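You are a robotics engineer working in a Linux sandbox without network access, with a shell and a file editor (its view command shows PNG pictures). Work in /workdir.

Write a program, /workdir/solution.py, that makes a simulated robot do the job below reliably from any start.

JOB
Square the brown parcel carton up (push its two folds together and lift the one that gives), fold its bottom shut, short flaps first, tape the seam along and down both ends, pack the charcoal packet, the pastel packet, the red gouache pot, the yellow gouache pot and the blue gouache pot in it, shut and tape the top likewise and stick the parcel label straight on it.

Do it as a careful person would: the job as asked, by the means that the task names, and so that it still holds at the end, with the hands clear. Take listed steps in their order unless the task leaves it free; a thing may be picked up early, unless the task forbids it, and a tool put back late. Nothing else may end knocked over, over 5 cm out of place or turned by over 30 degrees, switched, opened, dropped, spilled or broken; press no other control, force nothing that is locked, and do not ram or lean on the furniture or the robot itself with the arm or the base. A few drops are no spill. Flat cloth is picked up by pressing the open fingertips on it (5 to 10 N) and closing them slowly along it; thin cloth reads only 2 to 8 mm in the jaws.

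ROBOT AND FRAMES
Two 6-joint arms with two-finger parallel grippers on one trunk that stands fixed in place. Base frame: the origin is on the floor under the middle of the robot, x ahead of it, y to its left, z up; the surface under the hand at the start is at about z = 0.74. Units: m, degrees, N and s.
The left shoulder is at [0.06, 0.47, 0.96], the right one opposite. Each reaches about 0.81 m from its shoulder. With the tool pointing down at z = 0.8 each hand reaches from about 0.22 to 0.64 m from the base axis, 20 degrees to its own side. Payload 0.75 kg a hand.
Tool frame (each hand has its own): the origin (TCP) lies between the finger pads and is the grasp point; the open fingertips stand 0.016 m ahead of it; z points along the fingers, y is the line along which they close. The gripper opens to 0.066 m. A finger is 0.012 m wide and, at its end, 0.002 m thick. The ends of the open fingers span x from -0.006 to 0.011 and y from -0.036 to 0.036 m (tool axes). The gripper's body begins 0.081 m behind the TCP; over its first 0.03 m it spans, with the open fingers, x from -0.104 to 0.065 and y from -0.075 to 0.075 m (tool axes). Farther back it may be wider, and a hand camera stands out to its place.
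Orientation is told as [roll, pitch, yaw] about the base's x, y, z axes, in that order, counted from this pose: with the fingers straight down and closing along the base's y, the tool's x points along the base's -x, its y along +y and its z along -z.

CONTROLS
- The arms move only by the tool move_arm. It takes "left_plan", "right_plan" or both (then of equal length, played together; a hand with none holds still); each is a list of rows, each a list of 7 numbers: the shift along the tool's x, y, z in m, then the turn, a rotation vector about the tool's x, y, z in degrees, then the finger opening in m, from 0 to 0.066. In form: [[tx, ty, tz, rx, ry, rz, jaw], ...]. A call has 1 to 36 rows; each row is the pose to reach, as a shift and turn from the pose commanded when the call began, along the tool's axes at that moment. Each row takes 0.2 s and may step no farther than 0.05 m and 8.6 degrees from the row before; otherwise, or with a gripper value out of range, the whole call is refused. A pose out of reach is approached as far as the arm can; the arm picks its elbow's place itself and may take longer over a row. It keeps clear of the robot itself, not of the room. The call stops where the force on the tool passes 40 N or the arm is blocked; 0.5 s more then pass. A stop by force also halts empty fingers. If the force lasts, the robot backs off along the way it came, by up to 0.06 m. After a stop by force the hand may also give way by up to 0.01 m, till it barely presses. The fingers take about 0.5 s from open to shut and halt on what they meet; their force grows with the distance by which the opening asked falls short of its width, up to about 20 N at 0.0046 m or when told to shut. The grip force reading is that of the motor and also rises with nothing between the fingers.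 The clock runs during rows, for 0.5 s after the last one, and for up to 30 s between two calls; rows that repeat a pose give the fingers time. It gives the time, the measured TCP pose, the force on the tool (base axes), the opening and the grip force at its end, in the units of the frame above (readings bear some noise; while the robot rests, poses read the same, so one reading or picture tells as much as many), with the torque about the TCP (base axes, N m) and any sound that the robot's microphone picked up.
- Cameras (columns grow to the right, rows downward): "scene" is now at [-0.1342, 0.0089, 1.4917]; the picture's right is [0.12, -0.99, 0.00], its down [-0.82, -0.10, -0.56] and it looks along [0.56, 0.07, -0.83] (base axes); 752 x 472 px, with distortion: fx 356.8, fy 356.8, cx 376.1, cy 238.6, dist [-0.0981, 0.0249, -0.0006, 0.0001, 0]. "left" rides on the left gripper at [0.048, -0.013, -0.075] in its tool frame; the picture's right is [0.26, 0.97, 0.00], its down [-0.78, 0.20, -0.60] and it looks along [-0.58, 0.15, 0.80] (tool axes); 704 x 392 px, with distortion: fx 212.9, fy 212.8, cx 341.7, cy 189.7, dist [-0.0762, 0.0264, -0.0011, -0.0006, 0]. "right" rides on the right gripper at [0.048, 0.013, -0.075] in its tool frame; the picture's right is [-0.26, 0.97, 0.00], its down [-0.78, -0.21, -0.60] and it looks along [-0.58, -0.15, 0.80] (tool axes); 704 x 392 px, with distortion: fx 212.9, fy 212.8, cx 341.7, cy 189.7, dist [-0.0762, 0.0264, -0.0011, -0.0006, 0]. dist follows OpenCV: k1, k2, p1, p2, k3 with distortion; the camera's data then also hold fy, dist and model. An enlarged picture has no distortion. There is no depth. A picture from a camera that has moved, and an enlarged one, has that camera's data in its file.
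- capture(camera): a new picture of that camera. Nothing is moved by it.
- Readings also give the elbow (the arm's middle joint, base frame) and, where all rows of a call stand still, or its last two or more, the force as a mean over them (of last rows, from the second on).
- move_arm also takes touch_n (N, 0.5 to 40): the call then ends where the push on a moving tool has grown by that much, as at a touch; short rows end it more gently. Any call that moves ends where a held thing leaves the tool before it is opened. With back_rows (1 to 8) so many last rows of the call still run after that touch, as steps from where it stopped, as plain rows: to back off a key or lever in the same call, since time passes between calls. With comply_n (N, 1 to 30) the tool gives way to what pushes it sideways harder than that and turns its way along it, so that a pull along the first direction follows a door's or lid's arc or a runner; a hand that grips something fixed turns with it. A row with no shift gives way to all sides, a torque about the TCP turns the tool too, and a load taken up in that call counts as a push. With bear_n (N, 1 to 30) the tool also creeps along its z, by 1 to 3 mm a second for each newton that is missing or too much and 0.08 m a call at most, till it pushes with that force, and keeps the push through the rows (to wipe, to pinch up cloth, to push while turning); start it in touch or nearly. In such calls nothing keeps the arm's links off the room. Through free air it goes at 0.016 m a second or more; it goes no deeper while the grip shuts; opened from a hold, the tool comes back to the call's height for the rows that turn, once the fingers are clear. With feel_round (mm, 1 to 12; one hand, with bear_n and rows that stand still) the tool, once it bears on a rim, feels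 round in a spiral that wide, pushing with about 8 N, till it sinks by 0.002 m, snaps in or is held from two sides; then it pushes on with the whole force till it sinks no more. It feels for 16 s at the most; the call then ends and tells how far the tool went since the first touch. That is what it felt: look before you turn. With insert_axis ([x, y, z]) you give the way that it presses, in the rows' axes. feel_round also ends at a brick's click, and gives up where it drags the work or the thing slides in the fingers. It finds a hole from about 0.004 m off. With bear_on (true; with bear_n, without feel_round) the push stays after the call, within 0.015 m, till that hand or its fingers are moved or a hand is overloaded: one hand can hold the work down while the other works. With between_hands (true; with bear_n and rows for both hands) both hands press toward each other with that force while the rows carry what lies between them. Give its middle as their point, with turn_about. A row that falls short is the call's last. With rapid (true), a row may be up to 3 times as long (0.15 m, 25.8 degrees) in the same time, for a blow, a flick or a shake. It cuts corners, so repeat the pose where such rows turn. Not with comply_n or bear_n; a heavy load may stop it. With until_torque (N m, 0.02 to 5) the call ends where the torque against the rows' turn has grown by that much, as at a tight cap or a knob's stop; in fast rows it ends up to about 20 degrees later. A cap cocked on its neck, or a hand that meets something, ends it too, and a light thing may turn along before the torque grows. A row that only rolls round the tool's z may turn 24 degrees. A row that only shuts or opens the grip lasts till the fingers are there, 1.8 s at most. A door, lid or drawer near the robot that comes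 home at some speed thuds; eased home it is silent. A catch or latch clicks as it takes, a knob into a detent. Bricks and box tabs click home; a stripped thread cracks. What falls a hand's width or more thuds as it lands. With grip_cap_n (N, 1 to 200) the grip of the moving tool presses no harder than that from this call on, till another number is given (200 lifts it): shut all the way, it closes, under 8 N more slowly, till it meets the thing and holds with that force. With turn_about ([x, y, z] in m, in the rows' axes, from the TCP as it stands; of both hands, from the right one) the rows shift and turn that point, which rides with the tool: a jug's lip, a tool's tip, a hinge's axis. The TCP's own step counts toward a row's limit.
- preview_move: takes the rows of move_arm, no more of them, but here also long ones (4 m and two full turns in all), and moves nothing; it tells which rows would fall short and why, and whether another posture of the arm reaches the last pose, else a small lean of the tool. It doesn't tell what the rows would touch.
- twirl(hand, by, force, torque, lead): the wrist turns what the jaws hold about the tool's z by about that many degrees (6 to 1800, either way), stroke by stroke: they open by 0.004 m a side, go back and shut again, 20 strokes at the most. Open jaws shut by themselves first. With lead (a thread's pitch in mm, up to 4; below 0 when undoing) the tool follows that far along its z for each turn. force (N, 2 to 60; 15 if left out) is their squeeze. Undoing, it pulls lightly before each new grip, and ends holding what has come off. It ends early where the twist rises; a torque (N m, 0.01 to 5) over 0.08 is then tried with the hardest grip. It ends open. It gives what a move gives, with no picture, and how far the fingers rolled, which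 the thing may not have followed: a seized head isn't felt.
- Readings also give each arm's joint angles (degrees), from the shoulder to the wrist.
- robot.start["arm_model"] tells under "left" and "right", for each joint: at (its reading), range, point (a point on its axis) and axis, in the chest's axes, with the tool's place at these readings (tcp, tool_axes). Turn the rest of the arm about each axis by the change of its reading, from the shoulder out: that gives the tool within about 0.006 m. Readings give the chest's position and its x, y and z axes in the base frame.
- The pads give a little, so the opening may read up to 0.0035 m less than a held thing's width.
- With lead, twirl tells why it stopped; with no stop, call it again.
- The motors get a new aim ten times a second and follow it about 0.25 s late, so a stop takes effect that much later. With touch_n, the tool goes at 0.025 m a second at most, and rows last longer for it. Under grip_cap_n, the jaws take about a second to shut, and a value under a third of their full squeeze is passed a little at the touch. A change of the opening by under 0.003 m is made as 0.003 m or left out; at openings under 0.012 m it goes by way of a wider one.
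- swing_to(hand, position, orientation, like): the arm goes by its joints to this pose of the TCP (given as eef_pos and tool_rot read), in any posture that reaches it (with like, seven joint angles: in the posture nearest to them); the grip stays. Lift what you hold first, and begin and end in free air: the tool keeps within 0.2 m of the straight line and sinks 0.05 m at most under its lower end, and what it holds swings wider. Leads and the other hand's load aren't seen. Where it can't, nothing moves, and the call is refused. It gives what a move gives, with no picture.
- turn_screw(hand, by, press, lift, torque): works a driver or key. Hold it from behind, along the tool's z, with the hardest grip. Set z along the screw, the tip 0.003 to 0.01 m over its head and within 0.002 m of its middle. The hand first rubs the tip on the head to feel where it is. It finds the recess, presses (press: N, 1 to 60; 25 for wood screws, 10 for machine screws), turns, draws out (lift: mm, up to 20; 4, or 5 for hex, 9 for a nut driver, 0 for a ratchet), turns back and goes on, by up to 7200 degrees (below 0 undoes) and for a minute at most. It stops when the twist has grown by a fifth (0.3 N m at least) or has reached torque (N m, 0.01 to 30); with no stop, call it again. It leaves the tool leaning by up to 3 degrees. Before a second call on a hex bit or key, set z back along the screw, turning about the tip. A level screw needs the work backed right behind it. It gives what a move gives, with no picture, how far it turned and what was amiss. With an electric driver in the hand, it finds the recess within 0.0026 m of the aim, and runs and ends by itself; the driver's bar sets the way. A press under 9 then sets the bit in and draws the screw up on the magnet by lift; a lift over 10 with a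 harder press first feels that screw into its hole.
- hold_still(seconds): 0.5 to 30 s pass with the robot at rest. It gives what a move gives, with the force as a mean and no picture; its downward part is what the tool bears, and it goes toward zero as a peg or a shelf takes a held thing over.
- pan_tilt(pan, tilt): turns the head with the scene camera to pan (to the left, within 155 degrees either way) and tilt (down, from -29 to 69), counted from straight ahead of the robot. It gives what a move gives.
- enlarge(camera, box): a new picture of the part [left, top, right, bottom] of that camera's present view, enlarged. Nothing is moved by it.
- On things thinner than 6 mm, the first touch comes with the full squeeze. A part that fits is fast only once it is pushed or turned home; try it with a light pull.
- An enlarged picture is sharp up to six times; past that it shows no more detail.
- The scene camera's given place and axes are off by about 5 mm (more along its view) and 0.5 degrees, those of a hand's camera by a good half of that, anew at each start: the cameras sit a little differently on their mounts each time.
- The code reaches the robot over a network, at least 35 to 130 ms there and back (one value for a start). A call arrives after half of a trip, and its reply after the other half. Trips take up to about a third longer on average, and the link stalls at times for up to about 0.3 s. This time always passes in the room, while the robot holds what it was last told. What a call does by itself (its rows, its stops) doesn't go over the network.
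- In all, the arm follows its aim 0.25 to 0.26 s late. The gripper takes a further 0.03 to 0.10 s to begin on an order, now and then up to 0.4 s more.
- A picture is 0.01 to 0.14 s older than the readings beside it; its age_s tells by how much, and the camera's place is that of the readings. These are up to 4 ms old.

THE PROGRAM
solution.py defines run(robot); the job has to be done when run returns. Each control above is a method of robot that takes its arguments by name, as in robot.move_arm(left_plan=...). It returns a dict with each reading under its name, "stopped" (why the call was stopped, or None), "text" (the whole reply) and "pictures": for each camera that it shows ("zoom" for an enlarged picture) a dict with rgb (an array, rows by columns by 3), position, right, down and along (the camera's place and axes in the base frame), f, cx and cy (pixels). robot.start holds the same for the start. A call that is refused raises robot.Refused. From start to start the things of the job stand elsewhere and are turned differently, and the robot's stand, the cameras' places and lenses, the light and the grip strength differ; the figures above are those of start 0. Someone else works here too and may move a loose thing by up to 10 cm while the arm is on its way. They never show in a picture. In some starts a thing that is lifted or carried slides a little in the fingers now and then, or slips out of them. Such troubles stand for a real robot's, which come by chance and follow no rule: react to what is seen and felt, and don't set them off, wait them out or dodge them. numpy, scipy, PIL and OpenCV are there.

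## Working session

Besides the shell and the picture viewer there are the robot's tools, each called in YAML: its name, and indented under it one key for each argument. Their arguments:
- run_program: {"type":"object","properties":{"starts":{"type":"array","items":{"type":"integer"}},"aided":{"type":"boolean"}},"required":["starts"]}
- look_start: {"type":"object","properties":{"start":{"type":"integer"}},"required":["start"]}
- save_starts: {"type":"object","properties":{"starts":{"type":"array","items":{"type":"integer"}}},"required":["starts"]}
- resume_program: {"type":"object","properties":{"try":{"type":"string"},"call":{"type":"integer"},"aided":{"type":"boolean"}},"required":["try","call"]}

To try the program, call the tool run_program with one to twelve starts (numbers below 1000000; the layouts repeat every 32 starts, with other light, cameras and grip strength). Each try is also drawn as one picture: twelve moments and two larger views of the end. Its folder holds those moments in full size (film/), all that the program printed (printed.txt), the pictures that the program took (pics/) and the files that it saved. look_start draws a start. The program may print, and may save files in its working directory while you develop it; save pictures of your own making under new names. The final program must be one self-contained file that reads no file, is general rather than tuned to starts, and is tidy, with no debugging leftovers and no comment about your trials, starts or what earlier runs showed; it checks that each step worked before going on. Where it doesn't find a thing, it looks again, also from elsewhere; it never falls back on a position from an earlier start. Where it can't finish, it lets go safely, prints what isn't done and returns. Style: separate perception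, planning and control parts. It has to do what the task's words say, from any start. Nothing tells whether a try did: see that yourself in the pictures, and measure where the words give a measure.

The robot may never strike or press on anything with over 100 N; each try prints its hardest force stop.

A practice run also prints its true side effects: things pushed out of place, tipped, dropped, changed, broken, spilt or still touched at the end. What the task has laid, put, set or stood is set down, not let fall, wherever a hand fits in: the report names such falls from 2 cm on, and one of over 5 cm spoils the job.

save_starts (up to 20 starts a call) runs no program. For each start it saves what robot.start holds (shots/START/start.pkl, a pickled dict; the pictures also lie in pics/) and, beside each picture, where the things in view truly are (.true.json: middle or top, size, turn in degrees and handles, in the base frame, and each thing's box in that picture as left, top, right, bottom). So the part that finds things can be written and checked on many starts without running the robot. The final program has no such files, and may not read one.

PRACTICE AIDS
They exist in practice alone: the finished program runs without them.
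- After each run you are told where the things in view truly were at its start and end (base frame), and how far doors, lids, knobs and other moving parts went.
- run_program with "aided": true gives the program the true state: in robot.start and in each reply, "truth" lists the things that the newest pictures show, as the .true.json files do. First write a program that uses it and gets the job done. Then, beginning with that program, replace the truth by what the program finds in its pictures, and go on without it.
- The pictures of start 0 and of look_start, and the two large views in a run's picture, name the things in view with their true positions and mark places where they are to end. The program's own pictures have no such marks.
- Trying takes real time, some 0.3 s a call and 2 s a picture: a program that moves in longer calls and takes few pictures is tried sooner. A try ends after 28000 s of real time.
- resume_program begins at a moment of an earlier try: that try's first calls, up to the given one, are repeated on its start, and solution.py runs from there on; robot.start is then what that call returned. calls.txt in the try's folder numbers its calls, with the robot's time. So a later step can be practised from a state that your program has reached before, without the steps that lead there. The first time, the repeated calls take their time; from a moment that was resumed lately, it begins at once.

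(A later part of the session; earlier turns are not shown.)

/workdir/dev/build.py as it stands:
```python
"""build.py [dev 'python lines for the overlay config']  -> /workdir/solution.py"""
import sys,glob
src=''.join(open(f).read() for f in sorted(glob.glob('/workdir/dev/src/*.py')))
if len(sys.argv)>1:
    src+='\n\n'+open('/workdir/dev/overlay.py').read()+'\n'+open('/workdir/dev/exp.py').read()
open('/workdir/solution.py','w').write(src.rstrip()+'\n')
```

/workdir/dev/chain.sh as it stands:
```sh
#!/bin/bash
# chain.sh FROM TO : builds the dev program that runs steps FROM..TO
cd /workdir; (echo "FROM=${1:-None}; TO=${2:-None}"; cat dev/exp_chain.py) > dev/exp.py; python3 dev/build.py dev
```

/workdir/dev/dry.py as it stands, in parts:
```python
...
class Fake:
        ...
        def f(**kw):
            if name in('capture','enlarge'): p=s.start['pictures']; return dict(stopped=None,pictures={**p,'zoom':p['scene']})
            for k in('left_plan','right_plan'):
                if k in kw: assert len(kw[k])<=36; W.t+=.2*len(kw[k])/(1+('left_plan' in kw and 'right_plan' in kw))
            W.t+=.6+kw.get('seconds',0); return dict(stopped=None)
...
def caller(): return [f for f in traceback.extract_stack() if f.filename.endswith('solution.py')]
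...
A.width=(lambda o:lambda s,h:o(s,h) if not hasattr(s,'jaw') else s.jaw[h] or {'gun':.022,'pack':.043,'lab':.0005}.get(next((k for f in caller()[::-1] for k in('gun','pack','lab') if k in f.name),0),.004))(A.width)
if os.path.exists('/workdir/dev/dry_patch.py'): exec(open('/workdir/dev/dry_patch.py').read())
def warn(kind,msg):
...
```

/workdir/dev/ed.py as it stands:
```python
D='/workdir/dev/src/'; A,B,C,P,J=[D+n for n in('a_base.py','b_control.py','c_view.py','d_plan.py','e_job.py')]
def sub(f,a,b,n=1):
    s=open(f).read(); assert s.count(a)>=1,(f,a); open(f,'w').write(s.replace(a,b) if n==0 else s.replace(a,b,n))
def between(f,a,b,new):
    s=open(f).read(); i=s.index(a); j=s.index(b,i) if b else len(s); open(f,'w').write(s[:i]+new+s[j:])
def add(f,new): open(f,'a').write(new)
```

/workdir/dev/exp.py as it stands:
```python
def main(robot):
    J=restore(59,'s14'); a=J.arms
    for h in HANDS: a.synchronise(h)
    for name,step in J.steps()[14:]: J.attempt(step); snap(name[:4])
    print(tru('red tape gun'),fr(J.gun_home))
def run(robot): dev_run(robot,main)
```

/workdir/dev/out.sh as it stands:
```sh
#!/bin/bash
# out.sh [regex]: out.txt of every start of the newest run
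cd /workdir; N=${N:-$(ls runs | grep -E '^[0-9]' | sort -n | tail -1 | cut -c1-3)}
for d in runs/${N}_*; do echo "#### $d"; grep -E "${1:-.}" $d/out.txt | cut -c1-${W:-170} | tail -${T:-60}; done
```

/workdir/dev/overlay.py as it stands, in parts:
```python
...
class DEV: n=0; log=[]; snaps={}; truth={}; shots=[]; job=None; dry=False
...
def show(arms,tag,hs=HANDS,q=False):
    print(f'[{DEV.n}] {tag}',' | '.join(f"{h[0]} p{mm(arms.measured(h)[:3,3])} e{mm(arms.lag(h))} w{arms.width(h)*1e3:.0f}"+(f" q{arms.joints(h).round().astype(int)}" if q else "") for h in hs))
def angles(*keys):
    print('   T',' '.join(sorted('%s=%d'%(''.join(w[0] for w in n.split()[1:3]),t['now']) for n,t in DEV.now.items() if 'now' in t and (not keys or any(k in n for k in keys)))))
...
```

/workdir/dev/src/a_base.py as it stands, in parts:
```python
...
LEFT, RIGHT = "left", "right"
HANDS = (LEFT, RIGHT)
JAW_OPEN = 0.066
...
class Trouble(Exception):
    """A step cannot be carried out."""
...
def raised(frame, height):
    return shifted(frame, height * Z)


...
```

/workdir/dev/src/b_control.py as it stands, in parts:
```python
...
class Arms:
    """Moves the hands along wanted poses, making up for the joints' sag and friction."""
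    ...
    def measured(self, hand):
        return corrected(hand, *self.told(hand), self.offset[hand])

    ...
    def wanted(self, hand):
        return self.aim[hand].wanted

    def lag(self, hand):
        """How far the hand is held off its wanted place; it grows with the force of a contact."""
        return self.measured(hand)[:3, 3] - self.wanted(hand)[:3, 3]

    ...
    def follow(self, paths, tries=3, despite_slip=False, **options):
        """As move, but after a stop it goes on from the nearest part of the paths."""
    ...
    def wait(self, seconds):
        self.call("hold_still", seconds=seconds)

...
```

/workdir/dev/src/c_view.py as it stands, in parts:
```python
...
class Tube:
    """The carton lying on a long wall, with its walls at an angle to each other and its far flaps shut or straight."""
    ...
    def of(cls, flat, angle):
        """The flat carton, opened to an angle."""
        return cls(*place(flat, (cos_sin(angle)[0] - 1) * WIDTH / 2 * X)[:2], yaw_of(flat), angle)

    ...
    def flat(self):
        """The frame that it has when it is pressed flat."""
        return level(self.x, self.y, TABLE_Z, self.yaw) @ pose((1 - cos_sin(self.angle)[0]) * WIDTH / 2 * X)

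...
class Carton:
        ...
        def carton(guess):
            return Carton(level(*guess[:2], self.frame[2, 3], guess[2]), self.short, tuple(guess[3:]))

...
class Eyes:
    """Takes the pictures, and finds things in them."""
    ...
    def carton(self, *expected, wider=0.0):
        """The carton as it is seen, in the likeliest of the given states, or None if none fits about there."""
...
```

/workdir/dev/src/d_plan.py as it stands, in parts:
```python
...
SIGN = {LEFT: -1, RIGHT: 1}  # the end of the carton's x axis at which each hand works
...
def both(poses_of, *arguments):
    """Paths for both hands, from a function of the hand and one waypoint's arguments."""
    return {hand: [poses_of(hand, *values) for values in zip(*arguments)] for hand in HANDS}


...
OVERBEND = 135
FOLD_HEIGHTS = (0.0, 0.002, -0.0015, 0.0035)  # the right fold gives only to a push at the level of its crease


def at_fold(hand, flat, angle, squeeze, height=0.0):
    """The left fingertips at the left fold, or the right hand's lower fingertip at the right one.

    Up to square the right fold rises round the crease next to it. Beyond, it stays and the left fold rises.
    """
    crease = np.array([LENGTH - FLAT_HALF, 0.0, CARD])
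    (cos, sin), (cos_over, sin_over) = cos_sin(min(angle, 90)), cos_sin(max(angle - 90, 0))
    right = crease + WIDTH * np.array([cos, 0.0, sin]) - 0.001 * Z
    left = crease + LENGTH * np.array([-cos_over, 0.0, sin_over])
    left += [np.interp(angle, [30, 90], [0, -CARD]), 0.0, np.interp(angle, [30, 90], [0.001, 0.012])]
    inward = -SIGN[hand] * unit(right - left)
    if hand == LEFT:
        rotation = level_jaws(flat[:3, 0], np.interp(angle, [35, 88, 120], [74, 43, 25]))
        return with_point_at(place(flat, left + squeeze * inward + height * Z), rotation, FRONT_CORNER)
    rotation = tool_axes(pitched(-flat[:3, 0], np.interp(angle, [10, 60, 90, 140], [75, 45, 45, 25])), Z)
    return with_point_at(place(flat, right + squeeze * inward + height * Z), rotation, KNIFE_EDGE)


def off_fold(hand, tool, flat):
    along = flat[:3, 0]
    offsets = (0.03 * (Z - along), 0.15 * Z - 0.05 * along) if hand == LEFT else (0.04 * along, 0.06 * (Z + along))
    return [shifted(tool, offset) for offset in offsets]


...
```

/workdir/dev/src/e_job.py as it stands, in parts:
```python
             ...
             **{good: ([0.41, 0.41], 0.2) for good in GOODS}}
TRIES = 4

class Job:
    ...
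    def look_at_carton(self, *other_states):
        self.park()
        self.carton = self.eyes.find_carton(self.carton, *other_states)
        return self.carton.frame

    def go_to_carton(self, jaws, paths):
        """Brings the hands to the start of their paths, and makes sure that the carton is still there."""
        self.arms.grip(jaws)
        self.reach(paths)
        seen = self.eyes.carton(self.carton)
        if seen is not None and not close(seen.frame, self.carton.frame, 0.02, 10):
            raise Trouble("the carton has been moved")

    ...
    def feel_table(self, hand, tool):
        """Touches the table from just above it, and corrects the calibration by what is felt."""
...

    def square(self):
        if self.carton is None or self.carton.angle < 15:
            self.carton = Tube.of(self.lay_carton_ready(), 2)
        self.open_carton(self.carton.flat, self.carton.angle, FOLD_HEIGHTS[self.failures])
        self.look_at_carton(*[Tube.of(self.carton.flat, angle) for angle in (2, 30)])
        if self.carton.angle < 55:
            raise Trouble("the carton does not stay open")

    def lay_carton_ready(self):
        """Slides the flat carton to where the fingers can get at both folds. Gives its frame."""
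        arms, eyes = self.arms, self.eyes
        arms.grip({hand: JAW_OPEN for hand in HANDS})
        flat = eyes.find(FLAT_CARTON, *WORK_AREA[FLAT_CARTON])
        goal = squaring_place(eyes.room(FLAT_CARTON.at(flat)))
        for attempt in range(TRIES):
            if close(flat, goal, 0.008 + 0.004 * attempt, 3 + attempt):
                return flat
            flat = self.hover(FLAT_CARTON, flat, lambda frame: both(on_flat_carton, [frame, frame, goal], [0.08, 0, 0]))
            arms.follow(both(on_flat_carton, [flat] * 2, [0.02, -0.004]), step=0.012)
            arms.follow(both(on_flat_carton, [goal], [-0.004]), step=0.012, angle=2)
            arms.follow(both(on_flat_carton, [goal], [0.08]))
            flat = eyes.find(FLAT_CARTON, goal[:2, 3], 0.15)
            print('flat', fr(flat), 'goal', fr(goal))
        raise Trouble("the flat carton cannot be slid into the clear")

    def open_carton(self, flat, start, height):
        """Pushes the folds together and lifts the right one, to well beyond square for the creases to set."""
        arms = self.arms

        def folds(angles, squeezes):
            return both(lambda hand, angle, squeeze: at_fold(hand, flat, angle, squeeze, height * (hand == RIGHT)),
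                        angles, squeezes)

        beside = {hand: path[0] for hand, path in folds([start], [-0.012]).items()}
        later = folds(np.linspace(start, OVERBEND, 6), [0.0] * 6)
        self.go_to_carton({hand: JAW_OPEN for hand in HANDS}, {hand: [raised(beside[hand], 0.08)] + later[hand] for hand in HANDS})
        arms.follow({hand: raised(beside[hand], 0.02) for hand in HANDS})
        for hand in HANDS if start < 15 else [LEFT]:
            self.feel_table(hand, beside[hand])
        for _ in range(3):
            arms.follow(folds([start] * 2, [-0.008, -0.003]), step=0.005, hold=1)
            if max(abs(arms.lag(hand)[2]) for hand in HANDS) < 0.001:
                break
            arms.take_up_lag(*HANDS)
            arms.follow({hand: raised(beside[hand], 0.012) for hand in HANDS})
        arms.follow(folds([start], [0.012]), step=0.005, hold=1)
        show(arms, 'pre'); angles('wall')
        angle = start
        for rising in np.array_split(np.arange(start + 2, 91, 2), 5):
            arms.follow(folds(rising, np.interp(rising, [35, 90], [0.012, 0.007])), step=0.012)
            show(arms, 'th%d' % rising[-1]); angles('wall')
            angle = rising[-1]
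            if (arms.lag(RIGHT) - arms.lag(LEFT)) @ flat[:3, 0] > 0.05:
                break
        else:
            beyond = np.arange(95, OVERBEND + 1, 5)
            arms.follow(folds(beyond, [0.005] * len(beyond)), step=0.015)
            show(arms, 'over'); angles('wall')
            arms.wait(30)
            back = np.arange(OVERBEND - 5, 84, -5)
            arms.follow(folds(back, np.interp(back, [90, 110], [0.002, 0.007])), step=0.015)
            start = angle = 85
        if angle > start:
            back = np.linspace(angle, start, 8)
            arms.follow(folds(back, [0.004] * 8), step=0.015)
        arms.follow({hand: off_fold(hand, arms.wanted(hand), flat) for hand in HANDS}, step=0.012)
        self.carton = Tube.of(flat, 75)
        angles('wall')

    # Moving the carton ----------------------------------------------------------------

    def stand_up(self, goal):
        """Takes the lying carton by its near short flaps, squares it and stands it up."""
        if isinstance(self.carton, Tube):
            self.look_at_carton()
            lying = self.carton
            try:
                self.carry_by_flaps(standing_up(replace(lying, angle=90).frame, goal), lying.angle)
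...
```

```bash
cd /workdir && python3 - <<'E'
import sys; sys.path.insert(0,'/workdir/dev')
from ed import *
between(J,'''    def square(self):''','''    def lay_carton_ready''','''    def square(self):
        if self.carton is None or self.carton.angle < 15:
            self.carton = Tube.of(self.lay_carton_ready(), 2)
        self.open_carton(self.carton.flat, max(self.carton.angle - 8, 2), FOLD_HEIGHTS[self.failures])
        self.look_at_carton(*[Tube.of(self.carton.flat, angle) for angle in (2, 30)])
        if self.carton.angle < 55:
            raise Trouble("the carton does not stay open")

''')
between(J,'''    def open_carton(''','''    # Moving the carton''','''    def open_carton(self, flat, start, height):
        """Pushes the folds together and lifts the right one, to well beyond square for the creases to set."""
        arms, flat_still = self.arms, start < 5
        heights = {LEFT: 0.0, RIGHT: height}

        def folds(angles, squeezes=(None,)):
            return both(lambda hand, angle, squeeze: at_fold(hand, flat, angle, squeeze, heights[hand]),
                        angles, itertools.cycle(squeezes))

        def squeezed():
            return (arms.lag(RIGHT) - arms.lag(LEFT)) @ flat[:3, 0]

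        beside = {hand: path[0] for hand, path in folds([start], [-0.012]).items()}
        later = folds(np.linspace(start, OVERBEND, 6))
        self.go_to_carton({hand: JAW_OPEN for hand in HANDS}, {hand: [raised(beside[hand], 0.08)] + later[hand] for hand in HANDS})
        arms.follow({hand: raised(beside[hand], 0.02) for hand in HANDS})
        for hand in HANDS if flat_still else [LEFT]:
            self.feel_table(hand, beside[hand])
        for gap in np.linspace(0.012, 0.003, 6):
            arms.follow(folds([start], [-gap]), step=0.005, hold=1)
            for hand in HANDS:
                excess = arms.measured(hand)[2, 3] - beside[hand][2, 3]
                heights[hand] -= np.clip(excess, -0.001, 0.002) * (abs(excess) > 0.0007)
            print('   z', [round((arms.measured(hand)[2, 3] - beside[hand][2, 3]) * 1e3, 1) for hand in HANDS], end='')
        arms.follow(folds([start]), step=0.005, hold=1)
        show(arms, 'pre'); angles('wall')
        angle = start
        for rising in np.array_split(np.arange(start + 2, 91, 2), 5):
            if squeezed() > 0.05 or angle < 40 and flat_still and squeezed() < 0.012:
                break
            arms.follow(folds(rising), step=0.012)
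            show(arms, 'th%d' % rising[-1]); angles('wall')
            angle = rising[-1]
        else:
            arms.follow(folds(np.arange(90, OVERBEND + 1, 5)), step=0.012)
            show(arms, 'over'); angles('wall')
            arms.wait(30)
            back = np.arange(OVERBEND - 5, 84, -5)
            arms.follow(folds(back, np.interp(back, [90, 110], [0.002, 0.007])), step=0.015)
            start = angle = 85
        if angle > start:
            arms.follow(folds(np.linspace(angle, start, 8), [0.004]), step=0.015)
        arms.follow({hand: off_fold(hand, arms.wanted(hand), flat) for hand in HANDS}, step=0.012)
        self.carton = Tube.of(flat, 75)
        angles('wall')

''')
sub(P,'''FOLD_HEIGHTS = (0.0, 0.002, -0.0015, 0.0035)  # the right fold gives only to a push at the level of its crease
''','''FOLD_HEIGHTS = (0.0, 0.002, -0.0015, 0.001, 0.0035)  # the right fold gives only to a push at the level of its crease
SQUEEZES = {LEFT: ((90, 105, 135), (0.013, 0.011, 0.006)), RIGHT: ((35, 90, 100), (0.012, 0.007, 0.005))}
''')
sub(P,'''def at_fold(hand, flat, angle, squeeze, height=0.0):''','''def at_fold(hand, flat, angle, squeeze, height):''')
sub(P,'''    Up to square the right fold rises round the crease next to it. Beyond, it stays and the left fold rises.
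    """
''','''    Up to square the right fold rises round the crease next to it. Beyond, it stays and the left fold rises.
    Unless a squeeze is given, the hand aims as far inside the fold as it takes to move it at that angle.
    """
    squeeze = np.interp(angle, *SQUEEZES[hand]) if squeeze is None else squeeze
''')
sub(J,'TRIES = 4','TRIES = 5')
sub(P,'((90, 105, 135), (0.013, 0.011, 0.006))','((70, 90, 105, 135), (0.012, 0.013, 0.011, 0.006))')
E
cat dev/dry_patch.py | head -40; dev/chain.sh; python3 dev/dry.py 2>&1 | tail -8 | cut -c1-200
```

```text
S.taped=lambda *a:True
_roll=S.Job.roll
def roll(J,w,*a,**k):
    _roll(J,w,*a,**k)
    if np.linalg.norm(J.roller_lag())>.009: J.arms.sounds.append('rip')
S.Job.roll=roll
_loc=S.locate
S.locate=lambda v,t,near,reach:S.level(*{'c':(.528,.525),'p':(.456,.481),'r':(.338,.28),'y':(.291,.434),'b':(.379,.434)}[t.name[0]],t.foot,-59) if t in S.GOODS else _loc(v,t,near,reach)
S.fit_carton=lambda v,e,model,start,b:model(np.array(start,float))
def _carton(s,*ex,wider=0):
    names=[f.name for f in caller()]
    return ex[1] if len(ex)>1 and ('stand_up' in names or 'tip_over' in names) else ex[0]
S.Eyes.carton=_carton
S.Arms.lag=lambda s,h:(S.SIGN[h]*.01*S.DEV.job.carton.frame[:3,0] if any(f.name=='carry_by_walls' for f in caller()) else np.zeros(3))
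_lcr=S.locate
def _l2(v,t,near,reach):
    if t is S.GUN and reach==.16: return S.level(.38,-.22,.74,10)
    return _lcr(v,t,near,reach)
S.locate=_l2
   ! right q3min 43 in withdraw:1645 self.park()
  !! TROUBLE 503 the label has stayed on its feeder
  !! TROUBLE 519 the label has stayed on its feeder
  !! TROUBLE 535 the label has stayed on its feeder
  !! TROUBLE 551 the label has stayed on its feeder
lay_label:2173 < stick_label:2161 < attempt:1627 < attempt:1632 < main:2334 < dev_run:2305 
ERROR Trouble('the label has stayed on its feeder')
 t 1141
```

```bash
cd /workdir && cat >> dev/dry_patch.py <<'E'
S.Eyes.sheet=lambda s,c:np.zeros(3)
_lag=S.Arms.lag
S.Arms.lag=lambda s,h:(S.SIGN[h]*.011*S.DEV.job.carton.flat[:3,0] if any(f.name=='squeezed' for f in caller()) else _lag(s,h))
E
python3 dev/dry.py 2>&1 | grep -v "^   [Tz]\|^\[" | tail -22 | cut -c1-160
```

```text
   ! right glides 17 mm from carton in put_gun_down:2130 self.move_gun(off_carton(self.carton.frame, arms.wanted(RIGH
   ! right over deck z 0.840 in put_gun_down:2135 arms.follow({RIGHT: lying_flat}, step=0.012)
   ! right over deck z 0.840 in grip:466 self.move({}, jaws=jaws, hold=3 if force is None else 7, **o
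   ! right over deck z 0.840 in let_go_of_gun:1744 self.arms.follow({RIGHT: raised(self.arms.wanted(RIGHT), 0.1
== s5 @207 t=0.0
== s6 @240 t=0.0
== s7 @252 t=0.0
== s8 @259 t=0.0
== s9 @276 t=0.0
== s10 @292 t=0.0
== s11 @306 t=0.0
== s12 @320 t=0.0
== s13 @333 t=0.0
   ! left glides 20 mm from carton in go_to_carton:1674 self.reach(paths)
   ! right glides 20 mm from carton in go_to_carton:1674 self.reach(paths)
== s14 @456 t=0.0
== s15 @482 t=0.0
   ! right q3min 49 in lay_label:2166 arms.follow({RIGHT: raised(frames[0], 0.06) @ grip})
   ! right q3min 49 in lay_label:2168 arms.follow({RIGHT: raised(frames[0], height) @ grip}, step=
== s16 @501 t=0.0
== s17 @521 t=0.0
 t 1155
```

run_program:
  starts: [3,4,5,6,9,10]
  aided: true

```text
start 3: the program ran to its end; ended at 397 s after 167 calls; force stops 0; side effects: none; picture: runs/065_start3/film.png
truly, at the start (base frame, m): brown parcel carton middle [0.348, 0.133, 0.742], turned -85.0 degrees; charcoal packet middle [0.249, 0.374, 0.76], turned 102.0 degrees; brown parcel carton inside top [0.303, 0.129, 0.828], turned -85.0 degrees; pastel packet middle [0.332, 0.392, 0.759], turned 102.0 degrees; red gouache pot middle [0.484, 0.471, 0.774], turned 102.0 degrees; yellow gouache pot middle [0.503, 0.383, 0.774], turned 102.0 degrees; blue gouache pot middle [0.42, 0.411, 0.774], turned 102.0 degrees; parcel label middle [0.424, -0.48, 0.815], turned -74.0 degrees; label feeder middle [0.449, -0.473, 0.777], turned -74.0 degrees; red tape gun middle [0.353, -0.305, 0.769], turned 6.0 degrees; parcel goods board middle [0.371, 0.4, 0.744], turned 102.0 degrees; brown parcel carton left top flap middle [0.434, 0.176, 0.749], turned to 0.0 degrees (shut 90.0, open 0.0); carton leaflet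 middle [0.718, -0.321, 0.873], turned -86.0 degrees; small canvas middle [0.63, 0.72, 0.869], turned -3.0 degrees; brown parcel carton left wall middle [0.345, 0.168, 0.749], turned to 2.0 degrees (shut 90.0, open 0.0); brown parcel carton front top flap middle [0.441, 0.141, 0.742], turned to 0.0 degrees (shut 90.0, open 0.0)
truly, at the end (base frame, m): brown parcel carton middle [0.303, -0.148, 0.876], turned -38.0 degrees; charcoal packet middle [0.249, 0.374, 0.76], turned 102.0 degrees; brown parcel carton inside top [0.357, -0.079, 0.921], turned -38.0 degrees; pastel packet middle [0.332, 0.392, 0.759], turned 102.0 degrees; red gouache pot middle [0.484, 0.471, 0.774], turned 102.0 degrees; yellow gouache pot middle [0.503, 0.383, 0.774], turned 102.0 degrees; blue gouache pot middle [0.42, 0.411, 0.774], turned 102.0 degrees; parcel label middle [0.424, -0.48, 0.815], turned -74.0 degrees; label feeder middle [0.449, -0.473, 0.777], turned -74.0 degrees; brown parcel carton front bottom flap middle [0.303, -0.148, 0.97], turned to 0.0 degrees (shut 90.0, open 0.0); parcel goods board middle [0.371, 0.4, 0.744], turned 102.0 degrees; red tape gun middle [0.349, -0.296, 0.769], turned 0.0 degrees; brown parcel carton right bottom flap middle [0.42, -0.128, 0.919], turned to 95.2 degrees (shut 90.0, open 0.0); brown parcel carton right wall middle [0.453, -0.154, 0.876], turned to 89.5 degrees (shut 90.0, open 0.0); brown parcel carton front top flap middle [0.304, -0.147, 0.783], turned to 1.2 degrees (shut 90.0, open 0.0); brown parcel carton right top flap middle [0.453, -0.154, 0.787], turned to -0.0 degrees (shut 90.0, open 0.0)
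truly, parts that move: brown parcel carton left top flap turns from 90 (shut) to 0 (open) degrees: 0 at the start, 0 to 0 on the way, 0 at the end; brown parcel carton left wall turns from 90 (shut) to 0 (open) degrees: 2 at the start, 2 to 135 on the way, 89.5 at the end; brown parcel carton front top flap turns from 90 (shut) to 0 (open) degrees: 0 at the start, 0 to 1.5 on the way, 1.2 at the end; brown parcel carton left bottom flap turns from 90 (shut) to 0 (open) degrees: 0 at the start, -9 to 157.8 on the way, 95.8 at the end; brown parcel carton back top flap turns from 90 (shut) to 0 (open) degrees: 0 at the start, -1.3 to 1.4 on the way, -1.2 at the end; brown parcel carton back wall turns from 90 (shut) to 0 (open) degrees: 178 at the start, 45 to 178 on the way, 90.5 at the end; brown parcel carton front bottom flap turns from 90 (shut) to 0 (open) degrees: 0 at the start, 0 to 0 on the way, 0 at the end; brown parcel carton right top flap turns from 90 (shut) to 0 (open) degrees: -0 at the start, -0 to -0 on the way, -0 at the end

start 4: the program ran to its end; ended at 480 s after 215 calls; force stops 0; side effects: none; picture: runs/065_start4/film.png
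truly, at the start (base frame, m): brown parcel carton middle [0.349, 0.134, 0.742], turned -87.0 degrees; charcoal packet middle [0.512, 0.368, 0.76], turned -101.0 degrees; brown parcel carton inside top [0.304, 0.132, 0.828], turned -87.0 degrees; pastel packet middle [0.428, 0.385, 0.759], turned -101.0 degrees; red gouache pot middle [0.258, 0.372, 0.774], turned -101.0 degrees; yellow gouache pot middle [0.275, 0.461, 0.774], turned -101.0 degrees; blue gouache pot middle [0.34, 0.402, 0.774], turned -101.0 degrees; parcel label middle [0.382, -0.424, 0.815], turned -89.0 degrees; label feeder middle [0.408, -0.424, 0.777], turned -89.0 degrees; parcel goods board middle [0.389, 0.392, 0.744], turned -101.0 degrees; red tape gun middle [0.331, -0.23, 0.769], turned 5.0 degrees; brown parcel carton left wall middle [0.347, 0.169, 0.749], turned to 2.0 degrees (shut 90.0, open 0.0); brown parcel carton left bottom flap middle [0.257, 0.165, 0.749], turned to 0.0 degrees (shut 90.0, open 0.0); brown parcel carton left top flap middle [0.437, 0.173, 0.749], turned to 0.0 degrees (shut 90.0, open 0.0); brown parcel carton front bottom flap middle [0.255, 0.129, 0.742], turned to 0.0 degrees (shut 90.0, open 0.0); brown parcel carton front top flap middle [0.442, 0.138, 0.742], turned to 0.0 degrees (shut 90.0, open 0.0)
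truly, at the end (base frame, m): brown parcel carton middle [0.299, -0.149, 0.876], turned -39.0 degrees; charcoal packet middle [0.512, 0.368, 0.76], turned -101.0 degrees; brown parcel carton inside top [0.353, -0.082, 0.921], turned -39.0 degrees; pastel packet middle [0.428, 0.385, 0.759], turned -101.0 degrees; red gouache pot middle [0.258, 0.372, 0.774], turned -101.0 degrees; yellow gouache pot middle [0.275, 0.461, 0.774], turned -101.0 degrees; blue gouache pot middle [0.34, 0.402, 0.774], turned -101.0 degrees; parcel label middle [0.382, -0.424, 0.815], turned -89.0 degrees; label feeder middle [0.408, -0.424, 0.777], turned -89.0 degrees; brown parcel carton front bottom flap middle [0.299, -0.149, 0.97], turned to 0.1 degrees (shut 90.0, open 0.0); parcel goods board middle [0.389, 0.392, 0.744], turned -101.0 degrees; red tape gun middle [0.342, -0.296, 0.769], turned -2.0 degrees; brown parcel carton right bottom flap middle [0.416, -0.131, 0.919], turned to 95.1 degrees (shut 90.0, open 0.0); brown parcel carton right wall middle [0.449, -0.158, 0.876], turned to 89.0 degrees (shut 90.0, open 0.0); brown parcel carton front top flap middle [0.299, -0.149, 0.783], turned to 0.0 degrees (shut 90.0, open 0.0); brown parcel carton right top flap middle [0.449, -0.159, 0.787], turned to -0.0 degrees (shut 90.0, open 0.0)
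truly, parts that move: brown parcel carton left wall turns from 90 (shut) to 0 (open) degrees: 2 at the start, 2 to 135 on the way, 89 at the end; brown parcel carton left bottom flap turns from 90 (shut) to 0 (open) degrees: 0 at the start, -8.7 to 157.1 on the way, 95.4 at the end; brown parcel carton left top flap turns from 90 (shut) to 0 (open) degrees: 0 at the start, 0 to 0 on the way, 0 at the end; brown parcel carton front bottom flap turns from 90 (shut) to 0 (open) degrees: 0 at the start, 0 to 0.1 on the way, 0.1 at the end; brown parcel carton front top flap turns from 90 (shut) to 0 (open) degrees: 0 at the start, 0 to 1.4 on the way, 0 at the end; brown parcel carton back top flap turns from 90 (shut) to 0 (open) degrees: 0 at the start, -0.8 to 2.4 on the way, -0.4 at the end; brown parcel carton back wall turns from 90 (shut) to 0 (open) degrees: 178 at the start, 45 to 178 on the way, 91 at the end; brown parcel carton right top flap turns from 90 (shut) to 0 (open) degrees: -0 at the start, -0 to -0 on the way, -0 at the end

start 5: the program ran to its end; ended at 1661 s after 788 calls; force stops 11, the hardest at 46 N; side effects: none; picture: runs/065_start5/film.png
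truly, at the start (base frame, m): charcoal packet middle [0.528, 0.525, 0.76], turned -59.0 degrees; brown parcel carton inside top [0.344, 0.167, 0.828], turned -107.0 degrees; pastel packet middle [0.456, 0.481, 0.759], turned -59.0 degrees; red gouache pot middle [0.338, 0.357, 0.774], turned -59.0 degrees; yellow gouache pot middle [0.291, 0.434, 0.774], turned -59.0 degrees; blue gouache pot middle [0.379, 0.434, 0.774], turned -59.0 degrees; parcel label middle [0.418, -0.401, 0.815], turned -92.0 degrees; brown parcel carton back bottom flap middle [0.248, 0.018, 0.752], turned to 0.0 degrees (shut 90.0, open 0.0); brown parcel carton back wall middle [0.338, -0.009, 0.752], turned to 178.0 degrees (shut 90.0, open 0.0); brown parcel carton back top flap middle [0.428, -0.036, 0.752], turned to 0.0 degrees (shut 90.0, open 0.0); brown parcel carton front bottom flap middle [0.297, 0.181, 0.742], turned to 0.0 degrees (shut 90.0, open 0.0); brown parcel carton left bottom flap middle [0.311, 0.213, 0.749], turned to 0.0 degrees (shut 90.0, open 0.0); brown parcel carton left wall middle [0.397, 0.187, 0.749], turned to 2.0 degrees (shut 90.0, open 0.0); brown parcel carton front top flap middle [0.477, 0.127, 0.742], turned to 0.0 degrees (shut 90.0, open 0.0); brown parcel carton left top flap middle [0.483, 0.161, 0.749], turned to 0.0 degrees (shut 90.0, open 0.0); parcel goods board middle [0.421, 0.46, 0.744], turned -59.0 degrees
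truly, at the end (base frame, m): brown parcel carton middle [0.419, 0.006, 0.792], turned -38.0 degrees; charcoal packet middle [0.322, -0.024, 0.759], turned 54.0 degrees; brown parcel carton inside top [0.365, -0.063, 0.748], turned -38.0 degrees; pastel packet middle [0.406, -0.089, 0.758], turned 51.0 degrees; red gouache pot middle [0.396, -0.016, 0.769], turned -7.0 degrees; yellow gouache pot middle [0.365, -0.057, 0.769], turned -2.0 degrees; blue gouache pot middle [0.336, -0.099, 0.769], turned -6.0 degrees; parcel label middle [0.418, -0.401, 0.815], turned -92.0 degrees; label feeder middle [0.444, -0.402, 0.777], turned -92.0 degrees; red tape gun middle [0.379, -0.296, 0.769], turned 7.0 degrees; parcel goods board middle [0.421, 0.46, 0.744], turned -59.0 degrees; carton leaflet middle [0.724, -0.318, 0.873], turned -88.0 degrees; brown parcel carton back top flap middle [0.331, -0.102, 0.869], turned to 53.4 degrees (shut 90.0, open 0.0); brown parcel carton right top flap middle [0.427, -0.109, 0.84], turned to 88.3 degrees (shut 90.0, open 0.0)
truly, parts that move: brown parcel carton back bottom flap turns from 90 (shut) to 0 (open) degrees: 0 at the start, 0 to 90.6 on the way, 90 at the end; brown parcel carton back wall turns from 90 (shut) to 0 (open) degrees: 178 at the start, 45 to 178 on the way, 89 at the end; brown parcel carton back top flap turns from 90 (shut) to 0 (open) degrees: 0 at the start, -57 to 90.3 on the way, 53.4 at the end; brown parcel carton front bottom flap turns from 90 (shut) to 0 (open) degrees: 0 at the start, 0 to 90.4 on the way, 90 at the end; brown parcel carton left bottom flap turns from 90 (shut) to 0 (open) degrees: 0 at the start, -8.4 to 157.3 on the way, 89.7 at the end; brown parcel carton left wall turns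 from 90 (shut) to 0 (open) degrees: 2 at the start, 2 to 135 on the way, 91 at the end; brown parcel carton front top flap turns from 90 (shut) to 0 (open) degrees: 0 at the start, -57.5 to 90.3 on the way, 53.4 at the end; brown parcel carton left top flap turns from 90 (shut) to 0 (open) degrees: 0 at the start, -8.3 to 141.5 on the way, 88.3 at the end

start 6: the program ran to its end; ended at 413 s after 174 calls; force stops 0; side effects: none; picture: runs/065_start6/film.png
truly, at the start (base frame, m): brown parcel carton middle [0.37, 0.084, 0.742], turned -67.0 degrees; charcoal packet middle [0.494, 0.353, 0.76], turned -87.0 degrees; brown parcel carton inside top [0.329, 0.067, 0.828], turned -67.0 degrees; pastel packet middle [0.409, 0.348, 0.759], turned -87.0 degrees; red gouache pot middle [0.246, 0.295, 0.774], turned -87.0 degrees; yellow gouache pot middle [0.242, 0.385, 0.774], turned -87.0 degrees; blue gouache pot middle [0.319, 0.344, 0.774], turned -87.0 degrees; parcel label middle [0.413, -0.478, 0.815], turned -77.0 degrees; brown parcel carton back bottom flap middle [0.351, -0.109, 0.752], turned to 0.0 degrees (shut 90.0, open 0.0); brown parcel carton front bottom flap middle [0.284, 0.047, 0.742], turned to 0.0 degrees (shut 90.0, open 0.0); brown parcel carton back wall middle [0.437, -0.072, 0.752], turned to 178.0 degrees (shut 90.0, open 0.0); brown parcel carton left bottom flap middle [0.273, 0.081, 0.749], turned to 0.0 degrees (shut 90.0, open 0.0); brown parcel carton left wall middle [0.356, 0.117, 0.749], turned to 2.0 degrees (shut 90.0, open 0.0); brown parcel carton back top flap middle [0.523, -0.035, 0.752], turned to 0.0 degrees (shut 90.0, open 0.0); brown parcel carton front top flap middle [0.456, 0.121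, 0.742], turned to 0.0 degrees (shut 90.0, open 0.0); brown parcel carton left top flap middle [0.439, 0.152, 0.749], turned to 0.0 degrees (shut 90.0, open 0.0)
truly, at the end (base frame, m): brown parcel carton middle [0.369, -0.088, 0.876], turned -33.0 degrees; charcoal packet middle [0.494, 0.353, 0.76], turned -87.0 degrees; brown parcel carton inside top [0.416, -0.015, 0.921], turned -33.0 degrees; pastel packet middle [0.409, 0.348, 0.759], turned -87.0 degrees; red gouache pot middle [0.246, 0.295, 0.774], turned -87.0 degrees; yellow gouache pot middle [0.242, 0.385, 0.774], turned -87.0 degrees; blue gouache pot middle [0.319, 0.344, 0.774], turned -87.0 degrees; parcel label middle [0.413, -0.478, 0.815], turned -77.0 degrees; parcel goods board middle [0.369, 0.347, 0.744], turned -87.0 degrees; label feeder middle [0.438, -0.472, 0.777], turned -77.0 degrees; brown parcel carton front bottom flap middle [0.369, -0.087, 0.97], turned to 1.4 degrees (shut 90.0, open 0.0); red tape gun middle [0.345, -0.294, 0.769], turned 3.0 degrees; brown parcel carton right bottom flap middle [0.484, -0.059, 0.919], turned to 95.0 degrees (shut 90.0, open 0.0); brown parcel carton right wall middle [0.52, -0.083, 0.876], turned to 88.8 degrees (shut 90.0, open 0.0); small canvas middle [0.63, 0.72, 0.869], turned -3.0 degrees; carton leaflet middle [0.712, -0.257, 0.873], turned -96.0 degrees
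truly, parts that move: brown parcel carton back bottom flap turns from 90 (shut) to 0 (open) degrees: 0 at the start, 0 to 9.6 on the way, 1.2 at the end; brown parcel carton front bottom flap turns from 90 (shut) to 0 (open) degrees: 0 at the start, 0 to 2.4 on the way, 1.4 at the end; brown parcel carton back wall turns from 90 (shut) to 0 (open) degrees: 178 at the start, 45 to 178 on the way, 91.2 at the end; brown parcel carton left bottom flap turns from 90 (shut) to 0 (open) degrees: 0 at the start, -8.6 to 107.5 on the way, 63.7 at the end; brown parcel carton left wall turns from 90 (shut) to 0 (open) degrees: 2 at the start, 2 to 135 on the way, 88.8 at the end; brown parcel carton back top flap turns from 90 (shut) to 0 (open) degrees: 0 at the start, -1.3 to 1.2 on the way, 0.9 at the end; brown parcel carton front top flap turns from 90 (shut) to 0 (open) degrees: 0 at the start, -0.9 to 1.2 on the way, 0.2 at the end; brown parcel carton left top flap turns from 90 (shut) to 0 (open) degrees: 0 at the start, 0 to 0.1 on the way, 0.1 at the end

start 9: the program ran to its end; ended at 566 s after 267 calls; force stops 0; side effects: wj gun is still touched; picture: runs/065_start9/film.png
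truly, at the start (base frame, m): brown parcel carton middle [0.339, 0.105, 0.742], turned -90.0 degrees; charcoal packet middle [0.316, 0.402, 0.76], turned 75.0 degrees; brown parcel carton inside top [0.294, 0.105, 0.828], turned -90.0 degrees; pastel packet middle [0.398, 0.38, 0.759], turned 75.0 degrees; red gouache pot middle [0.569, 0.38, 0.774], turned 75.0 degrees; yellow gouache pot middle [0.545, 0.293, 0.774], turned 75.0 degrees; blue gouache pot middle [0.485, 0.356, 0.774], turned 75.0 degrees; parcel label middle [0.481, -0.475, 0.815], turned -80.0 degrees; brown parcel carton back wall middle [0.339, -0.064, 0.752], turned to 178.0 degrees (shut 90.0, open 0.0); brown parcel carton back top flap middle [0.433, -0.064, 0.752], turned to 0.0 degrees (shut 90.0, open 0.0); brown parcel carton back bottom flap middle [0.245, -0.065, 0.752], turned to 0.0 degrees (shut 90.0, open 0.0); brown parcel carton left wall middle [0.339, 0.141, 0.749], turned to 2.0 degrees (shut 90.0, open 0.0); brown parcel carton front top flap middle [0.433, 0.106, 0.742], turned to 0.0 degrees (shut 90.0, open 0.0); brown parcel carton left top flap middle [0.429, 0.141, 0.749], turned to 0.0 degrees (shut 90.0, open 0.0); brown parcel carton front bottom flap middle [0.245, 0.105, 0.742], turned to 0.0 degrees (shut 90.0, open 0.0); brown parcel carton left bottom flap middle [0.249, 0.14, 0.749], turned to 0.0 degrees (shut 90.0, open 0.0)
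truly, at the end (base frame, m): brown parcel carton middle [0.295, -0.145, 0.876], turned -39.0 degrees; charcoal packet middle [0.316, 0.402, 0.76], turned 75.0 degrees; pastel packet middle [0.398, 0.38, 0.759], turned 75.0 degrees; red gouache pot middle [0.569, 0.38, 0.774], turned 75.0 degrees; yellow gouache pot middle [0.542, 0.318, 0.774], turned 73.0 degrees; blue gouache pot middle [0.482, 0.368, 0.774], turned 56.0 degrees; parcel label middle [0.481, -0.475, 0.815], turned -80.0 degrees; red tape gun middle [0.246, -0.324, 0.811], turned -38.0 degrees; label feeder middle [0.507, -0.47, 0.777], turned -80.0 degrees; parcel goods board middle [0.437, 0.369, 0.744], turned 75.0 degrees; brown parcel carton front bottom flap middle [0.317, -0.118, 0.953], turned to 53.2 degrees (shut 90.0, open 0.0); brown parcel carton right bottom flap middle [0.411, -0.127, 0.919], turned to 95.5 degrees (shut 90.0, open 0.0); brown parcel carton right wall middle [0.445, -0.154, 0.876], turned to 89.6 degrees (shut 90.0, open 0.0); brown parcel carton front top flap middle [0.295, -0.144, 0.783], turned to 1.0 degrees (shut 90.0, open 0.0); brown parcel carton right top flap middle [0.444, -0.155, 0.787], turned to -0.0 degrees (shut 90.0, open 0.0); brown parcel carton back bottom flap middle [0.383, -0.037, 0.953], turned to 53.4 degrees (shut 90.0, open 0.0)
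truly, parts that move: brown parcel carton back wall turns from 90 (shut) to 0 (open) degrees: 178 at the start, 45 to 178 on the way, 90.4 at the end; brown parcel carton back top flap turns from 90 (shut) to 0 (open) degrees: 0 at the start, -1.6 to 2.3 on the way, 0.7 at the end; brown parcel carton back bottom flap turns from 90 (shut) to 0 (open) degrees: 0 at the start, 0 to 90.4 on the way, 53.4 at the end; brown parcel carton left wall turns from 90 (shut) to 0 (open) degrees: 2 at the start, 2 to 135 on the way, 89.6 at the end; brown parcel carton front top flap turns from 90 (shut) to 0 (open) degrees: 0 at the start, -1.6 to 1.7 on the way, 1 at the end; brown parcel carton left top flap turns from 90 (shut) to 0 (open) degrees: 0 at the start, -0.1 to 0 on the way, -0.1 at the end; brown parcel carton front bottom flap turns from 90 (shut) to 0 (open) degrees: 0 at the start, 0 to 90.4 on the way, 53.2 at the end; brown parcel carton left bottom flap turns from 90 (shut) to 0 (open) degrees: 0 at the start, -8.4 to 157 on the way, 95 at the end

start 10: the program ran to its end; ended at 1473 s after 668 calls; force stops 0; side effects: wj carton back is still touched; picture: runs/065_start10/film.png
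truly, at the start (base frame, m): brown parcel carton middle [0.408, 0.137, 0.742], turned -88.0 degrees; charcoal packet middle [0.544, 0.383, 0.76], turned -87.0 degrees; brown parcel carton inside top [0.364, 0.135, 0.828], turned -88.0 degrees; pastel packet middle [0.459, 0.379, 0.759], turned -87.0 degrees; red gouache pot middle [0.297, 0.325, 0.774], turned -87.0 degrees; yellow gouache pot middle [0.292, 0.415, 0.774], turned -87.0 degrees; blue gouache pot middle [0.369, 0.374, 0.774], turned -87.0 degrees; parcel label middle [0.424, -0.427, 0.815], turned -71.0 degrees; brown parcel carton back bottom flap middle [0.321, -0.036, 0.752], turned to 0.0 degrees (shut 90.0, open 0.0); brown parcel carton front bottom flap middle [0.315, 0.134, 0.742], turned to 0.0 degrees (shut 90.0, open 0.0); brown parcel carton left bottom flap middle [0.317, 0.169, 0.749], turned to 0.0 degrees (shut 90.0, open 0.0); brown parcel carton back wall middle [0.414, -0.033, 0.752], turned to 178.0 degrees (shut 90.0, open 0.0); brown parcel carton left wall middle [0.407, 0.172, 0.749], turned to 2.0 degrees (shut 90.0, open 0.0); parcel goods board middle [0.419, 0.376, 0.744], turned -87.0 degrees; brown parcel carton back top flap middle [0.508, -0.029, 0.752], turned to 0.0 degrees (shut 90.0, open 0.0); brown parcel carton front top flap middle [0.502, 0.14, 0.742], turned to 0.0 degrees (shut 90.0, open 0.0)
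truly, at the end (base frame, m): brown parcel carton middle [0.383, -0.174, 0.792], turned -129.0 degrees; charcoal packet middle [0.351, -0.072, 0.759], turned -36.0 degrees; pastel packet middle [0.284, -0.156, 0.758], turned -41.0 degrees; red gouache pot middle [0.363, -0.149, 0.769], turned -126.0 degrees; yellow gouache pot middle [0.329, -0.123, 0.769], turned -122.0 degrees; blue gouache pot middle [0.276, -0.078, 0.765], turned -133.0 degrees; parcel label middle [0.341, -0.152, 0.845], turned -38.0 degrees; parcel goods board middle [0.419, 0.376, 0.744], turned -87.0 degrees; label feeder middle [0.448, -0.419, 0.777], turned -71.0 degrees
truly, parts that move: brown parcel carton back bottom flap turns from 90 (shut) to 0 (open) degrees: 0 at the start, 0 to 90.4 on the way, 90 at the end; brown parcel carton front bottom flap turns from 90 (shut) to 0 (open) degrees: 0 at the start, 0 to 90.4 on the way, 90 at the end; brown parcel carton left bottom flap turns from 90 (shut) to 0 (open) degrees: 0 at the start, -8.5 to 157.2 on the way, 89.7 at the end; brown parcel carton back wall turns from 90 (shut) to 0 (open) degrees: 178 at the start, 45 to 178 on the way, 88.9 at the end; brown parcel carton left wall turns from 90 (shut) to 0 (open) degrees: 2 at the start, 2 to 135 on the way, 91.1 at the end; brown parcel carton back top flap turns from 90 (shut) to 0 (open) degrees: 0 at the start, -56.8 to 90.3 on the way, 90.1 at the end; brown parcel carton front top flap turns from 90 (shut) to 0 (open) degrees: 0 at the start, -58.2 to 90.3 on the way, 90.2 at the end; brown parcel carton left top flap turns from 90 (shut) to 0 (open) degrees: 0 at the start, -8.3 to 141.5 on the way, 89.9 at the end
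```

```bash
cd /workdir; T=14 W=150 dev/out.sh '!!|ERROR|==|heard|STOP| < '
```

```text
#### runs/065_start10
  !! TROUBLE 256 the tape has not taken all along
== s5 @316 t=677.8
== s6 @345 t=749.4
== s7 @360 t=806.3
== s8 @370 t=840.1
== s9 @390 t=881.6
== s10 @410 t=922.0
== s11 @428 t=958.0
== s12 @447 t=996.6
== s13 @462 t=1030.5
== s14 @591 t=1298.6
== s15 @616 t=1352.7
== s16 @644 t=1412.2
== s17 @668 t=1472.5
#### runs/065_start3
== s1 @42 t=75.0
== s2 @54 t=98.1
== s3 @98 t=203.9
== s4 @114 t=259.0
  !! TROUBLE 140 the right hand has no posture for [ 0.49 -0.17  0.98]
  !! TROUBLE 146 the right hand has no posture for [ 0.49 -0.17  0.98]
  !! TROUBLE 152 the right hand has no posture for [ 0.49 -0.17  0.98]
  !! TROUBLE 158 the right hand has no posture for [ 0.49 -0.17  0.98]
  !! TROUBLE 164 the right hand has no posture for [ 0.49 -0.17  0.98]
travel:514 < reach:1650 < go_to_carton:1674 < carry_by_walls:1859 < bring_carton:1886 < seal:1904 < attempt:1627 
ERROR Trouble('the right hand has no posture for [ 0.49 -0.17  0.98]')
#### runs/065_start4
== s1 @42 t=78.2
== s2 @54 t=102.8
== s3 @96 t=209.2
== s4 @112 t=266.2
  !! TROUBLE 146 the carton has been moved
  !! TROUBLE 162 the carton has been moved
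  !! TROUBLE 178 the carton has been moved
  !! TROUBLE 194 the carton has been moved
  !! TROUBLE 210 the carton has been moved
go_to_carton:1677 < carry_by_walls:1859 < bring_carton:1886 < seal:1904 < attempt:1627 < attempt:1632 < main:2334 
ERROR Trouble('the carton has been moved')
#### runs/065_start5
  [693] STOP stopped in row 1 (right hand): the force on the tool passed its limit 
  !! TROUBLE 694 the gun's handle is not in the jaws
  [719] STOP stopped in row 8 (right hand): the force on the tool passed its limit 
  [722] STOP stopped in row 1 (right hand): the force on the tool passed its limit 
  !! TROUBLE 723 the gun's handle is not in the jaws
  [747] STOP stopped in row 8 (right hand): the force on the tool passed its limit 
  [749] STOP stopped in row 2 (right hand): the force on the tool passed its limit 
  [751] STOP stopped in row 2 (right hand): the force on the tool passed its limit 
  !! TROUBLE 752 something is in the way of the hands
  [777] STOP stopped in row 8 (right hand): the force on the tool passed its limit 
  [780] STOP stopped in row 1 (right hand): the force on the tool passed its limit 
  !! TROUBLE 781 the gun's handle is not in the jaws
grasp_gun:1738 < take_gun:2019 < seal:1912 < attempt:1627 < attempt:1632 < main:2334 < dev_run:2305 
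ERROR Trouble("the gun's handle is not in the jaws")
#### runs/065_start6
== s1 @42 t=78.3
== s2 @54 t=101.2
== s3 @97 t=205.4
== s4 @113 t=260.4
  [143] STOP stopped in row 19 (left hand): the arm was blocked (hand on something 
  !! TROUBLE 143 something is in the way of the hands
  !! TROUBLE 153 the right hand has no posture for [ 0.52 -0.14  0.98]
  !! TROUBLE 159 the right hand has no posture for [ 0.52 -0.14  0.98]
  !! TROUBLE 165 the right hand has no posture for [ 0.52 -0.14  0.98]
  !! TROUBLE 171 the right hand has no posture for [ 0.52 -0.14  0.98]
travel:514 < reach:1650 < go_to_carton:1674 < carry_by_walls:1859 < bring_carton:1886 < seal:1904 < attempt:1627 
ERROR Trouble('the right hand has no posture for [ 0.52 -0.14  0.98]')
#### runs/065_start9
== s2 @54 t=101.8
  [93] heard thud
  !! TROUBLE 99 the carton does not stay open
== s3 @128 t=290.7
== s4 @144 t=346.1
  [185] STOP stopped in row 13 (right hand): the held thing left the tool; the comm
  !! MOVED tape gun [ 347 -292  740] y-0 [ 207 -299  740] y129 None
  !! TROUBLE 192 the right hand has no posture for [ 0.25 -0.33  0.86]
  !! TROUBLE 225 the tape gun is not to be seen
  !! TROUBLE 239 the tape gun is not to be seen
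  !! TROUBLE 253 the tape gun is not to be seen
  !! TROUBLE 267 the tape gun is not to be seen
insist:1083 < find:1087 < seal:1910 < attempt:1627 < attempt:1632 < main:2334 < dev_run:2305 
ERROR Trouble('the tape gun is not to be seen')
```

```bash
cd /workdir && for s in 3 4 6; do echo "## $s"; sed -n '/== s4/,$p' runs/065_start$s/out.txt | cut -c1-150 | head -$((s==6?19:17)); done
```

```text
## 3
== s4 @114 t=259.0
   seen Carton [349   0] -91 [1. 3.] 1.0 0.93 | true [349  -2 876] y-91
   seen Carton [349   0] -91 [2. 3.] 1.0 0.93 | true [349  -2 876] y-91
[120] short l p[347  99 896] e[ -4 -10   5] w40 | r p[ 343 -100  896] e[-4 10  5] w40
   T bb=0 lb=157 lt=0 rb=157 rt=0
   T bb=0 fb=0 lb=95 lt=0 rb=95
   seen Carton [347   2] -91 [-4.  4.] 1.0 0.96 | true [346  -1 876] y-91
   seen Carton [348   2] -91 [-5.  5.] 0.9 0.97 | true [346  -1 876] y-91
131 carry 0 gap -9 give 11 hold z -23 rest 11 wallz 876 F 24 -26
132 carry 4 gap -6 give 9 hold z -22 rest 12 wallz 876 F 20 -16
   seen Carton [376 -63] -20 [-9. 20.] 1.0 0.7 | true in [357 -79 921] y-38.0
  !! TROUBLE 140 the right hand has no posture for [ 0.49 -0.17  0.98]
   seen Carton [374 -65] -20 [-7. 20.] 1.0 0.71 | true in [357 -79 921] y-38.0
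  !! TROUBLE 146 the right hand has no posture for [ 0.49 -0.17  0.98]
   seen Carton [374 -64] -21 [-7. 20.] 1.0 0.71 | true in [357 -79 921] y-38.0
  !! TROUBLE 152 the right hand has no posture for [ 0.49 -0.17  0.98]
   seen Carton [374 -65] -20 [-7. 20.] 1.0 0.71 | true in [357 -79 921] y-38.0
## 4
== s4 @112 t=266.2
   seen Carton [352   2] -90 [0. 5.] 1.0 0.93 | true [351  -4 876] y-91
   seen Carton [352   1] -90 [4. 5.] 1.0 0.92 | true [351  -4 876] y-91
[118] short l p[348 101 897] e[ -4 -10   6] w40 | r p[348 -98 895] e[-3 10  5] w40
   T bb=0 lb=157 lt=0 rb=157 rt=0
   T bb=0 fb=0 lb=95 lt=0 rb=95
   seen Carton [350   1] -91 [-5.  6.] 1.0 0.97 | true [346  -2 876] y-91
   seen Carton [349   2] -90 [-6.  6.] 0.9 0.97 | true [346  -2 876] y-91
129 carry 0 gap -9 give 10 hold z -24 rest 13 wallz 876 F 23 -27
130 carry 4 gap -7 give 9 hold z -24 rest 14 wallz 876 F 18 -16
   seen Carton [372 -66] -19 [-1. 20.] 1.0 0.68 | true in [353 -82 921] y-39.0
   seen Carton [368 -70] -22 [-4. 22.] 0.99 0.68 | true in [353 -82 921] y-39.0
   seen Carton [364 -70] -25 [-3. 21.] 0.99 0.72 | true in [353 -82 921] y-39.0
   seen Carton [393 -45] -26 [17. 26.] 0.77 0.8 | true [354 -82 876] y-39
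  !! TROUBLE 146 the carton has been moved
   seen Carton [368 -69] -22 [-4. 21.] 0.99 0.68 | true in [353 -82 921] y-39.0
   seen Carton [367 -69] -21 [-3. 22.] 0.99 0.68 | true in [353 -82 921] y-39.0
## 6
== s4 @113 t=260.4
   seen Carton [344   0] -90 [6. 4.] 1.0 0.88 | true [342  -4 876] y-91
   seen Carton [345   1] -90 [7. 4.] 1.0 0.87 | true [342  -4 876] y-91
[119] short l p[351  94 934] e[  6 -16  43] w40 | r p[ 341 -100  896] e[-3  9  5] w40
   T bb=1 fb=0 lb=106 rb=156 rt=0
   T bb=0 fb=0 lb=64 lt=0 rb=95
   seen Carton [344  -7] -90 [-6.  5.] 1.0 0.95 | true [338 -11 876] y-91
   seen Carton [344  -7] -89 [-5.  6.] 0.9 0.94 | true [338 -11 876] y-91
130 carry 0 gap -9 give 11 hold z -23 rest 14 wallz 876 F 26 -27
131 carry 4 gap -6 give 9 hold z -23 rest 17 wallz 876 F 19 -15
   seen Carton [355 -85] -37 [1. 1.] 0.99 0.97 | true in [352 -87 921] y-39.0
   seen Carton [355 -85] -37 [1. 1.] 0.99 0.97 | true in [352 -87 921] y-39.0
  [143] STOP stopped in row 19 (left hand): the arm was blocked (hand on something 
  !! TROUBLE 143 something is in the way of the hands
   seen Carton [422 -12] -30 [3. 2.] 1.0 0.96 | true in [416 -15 921] y-33.0
  !! TROUBLE 153 the right hand has no posture for [ 0.52 -0.14  0.98]
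   seen Carton [421 -12] -31 [2. 3.] 1.0 0.96 | true in [416 -15 921] y-33.0
  !! TROUBLE 159 the right hand has no posture for [ 0.52 -0.14  0.98]
   seen Carton [421 -12] -31 [2. 3.] 1.0 0.96 | true in [416 -15 921] y-33.0
```

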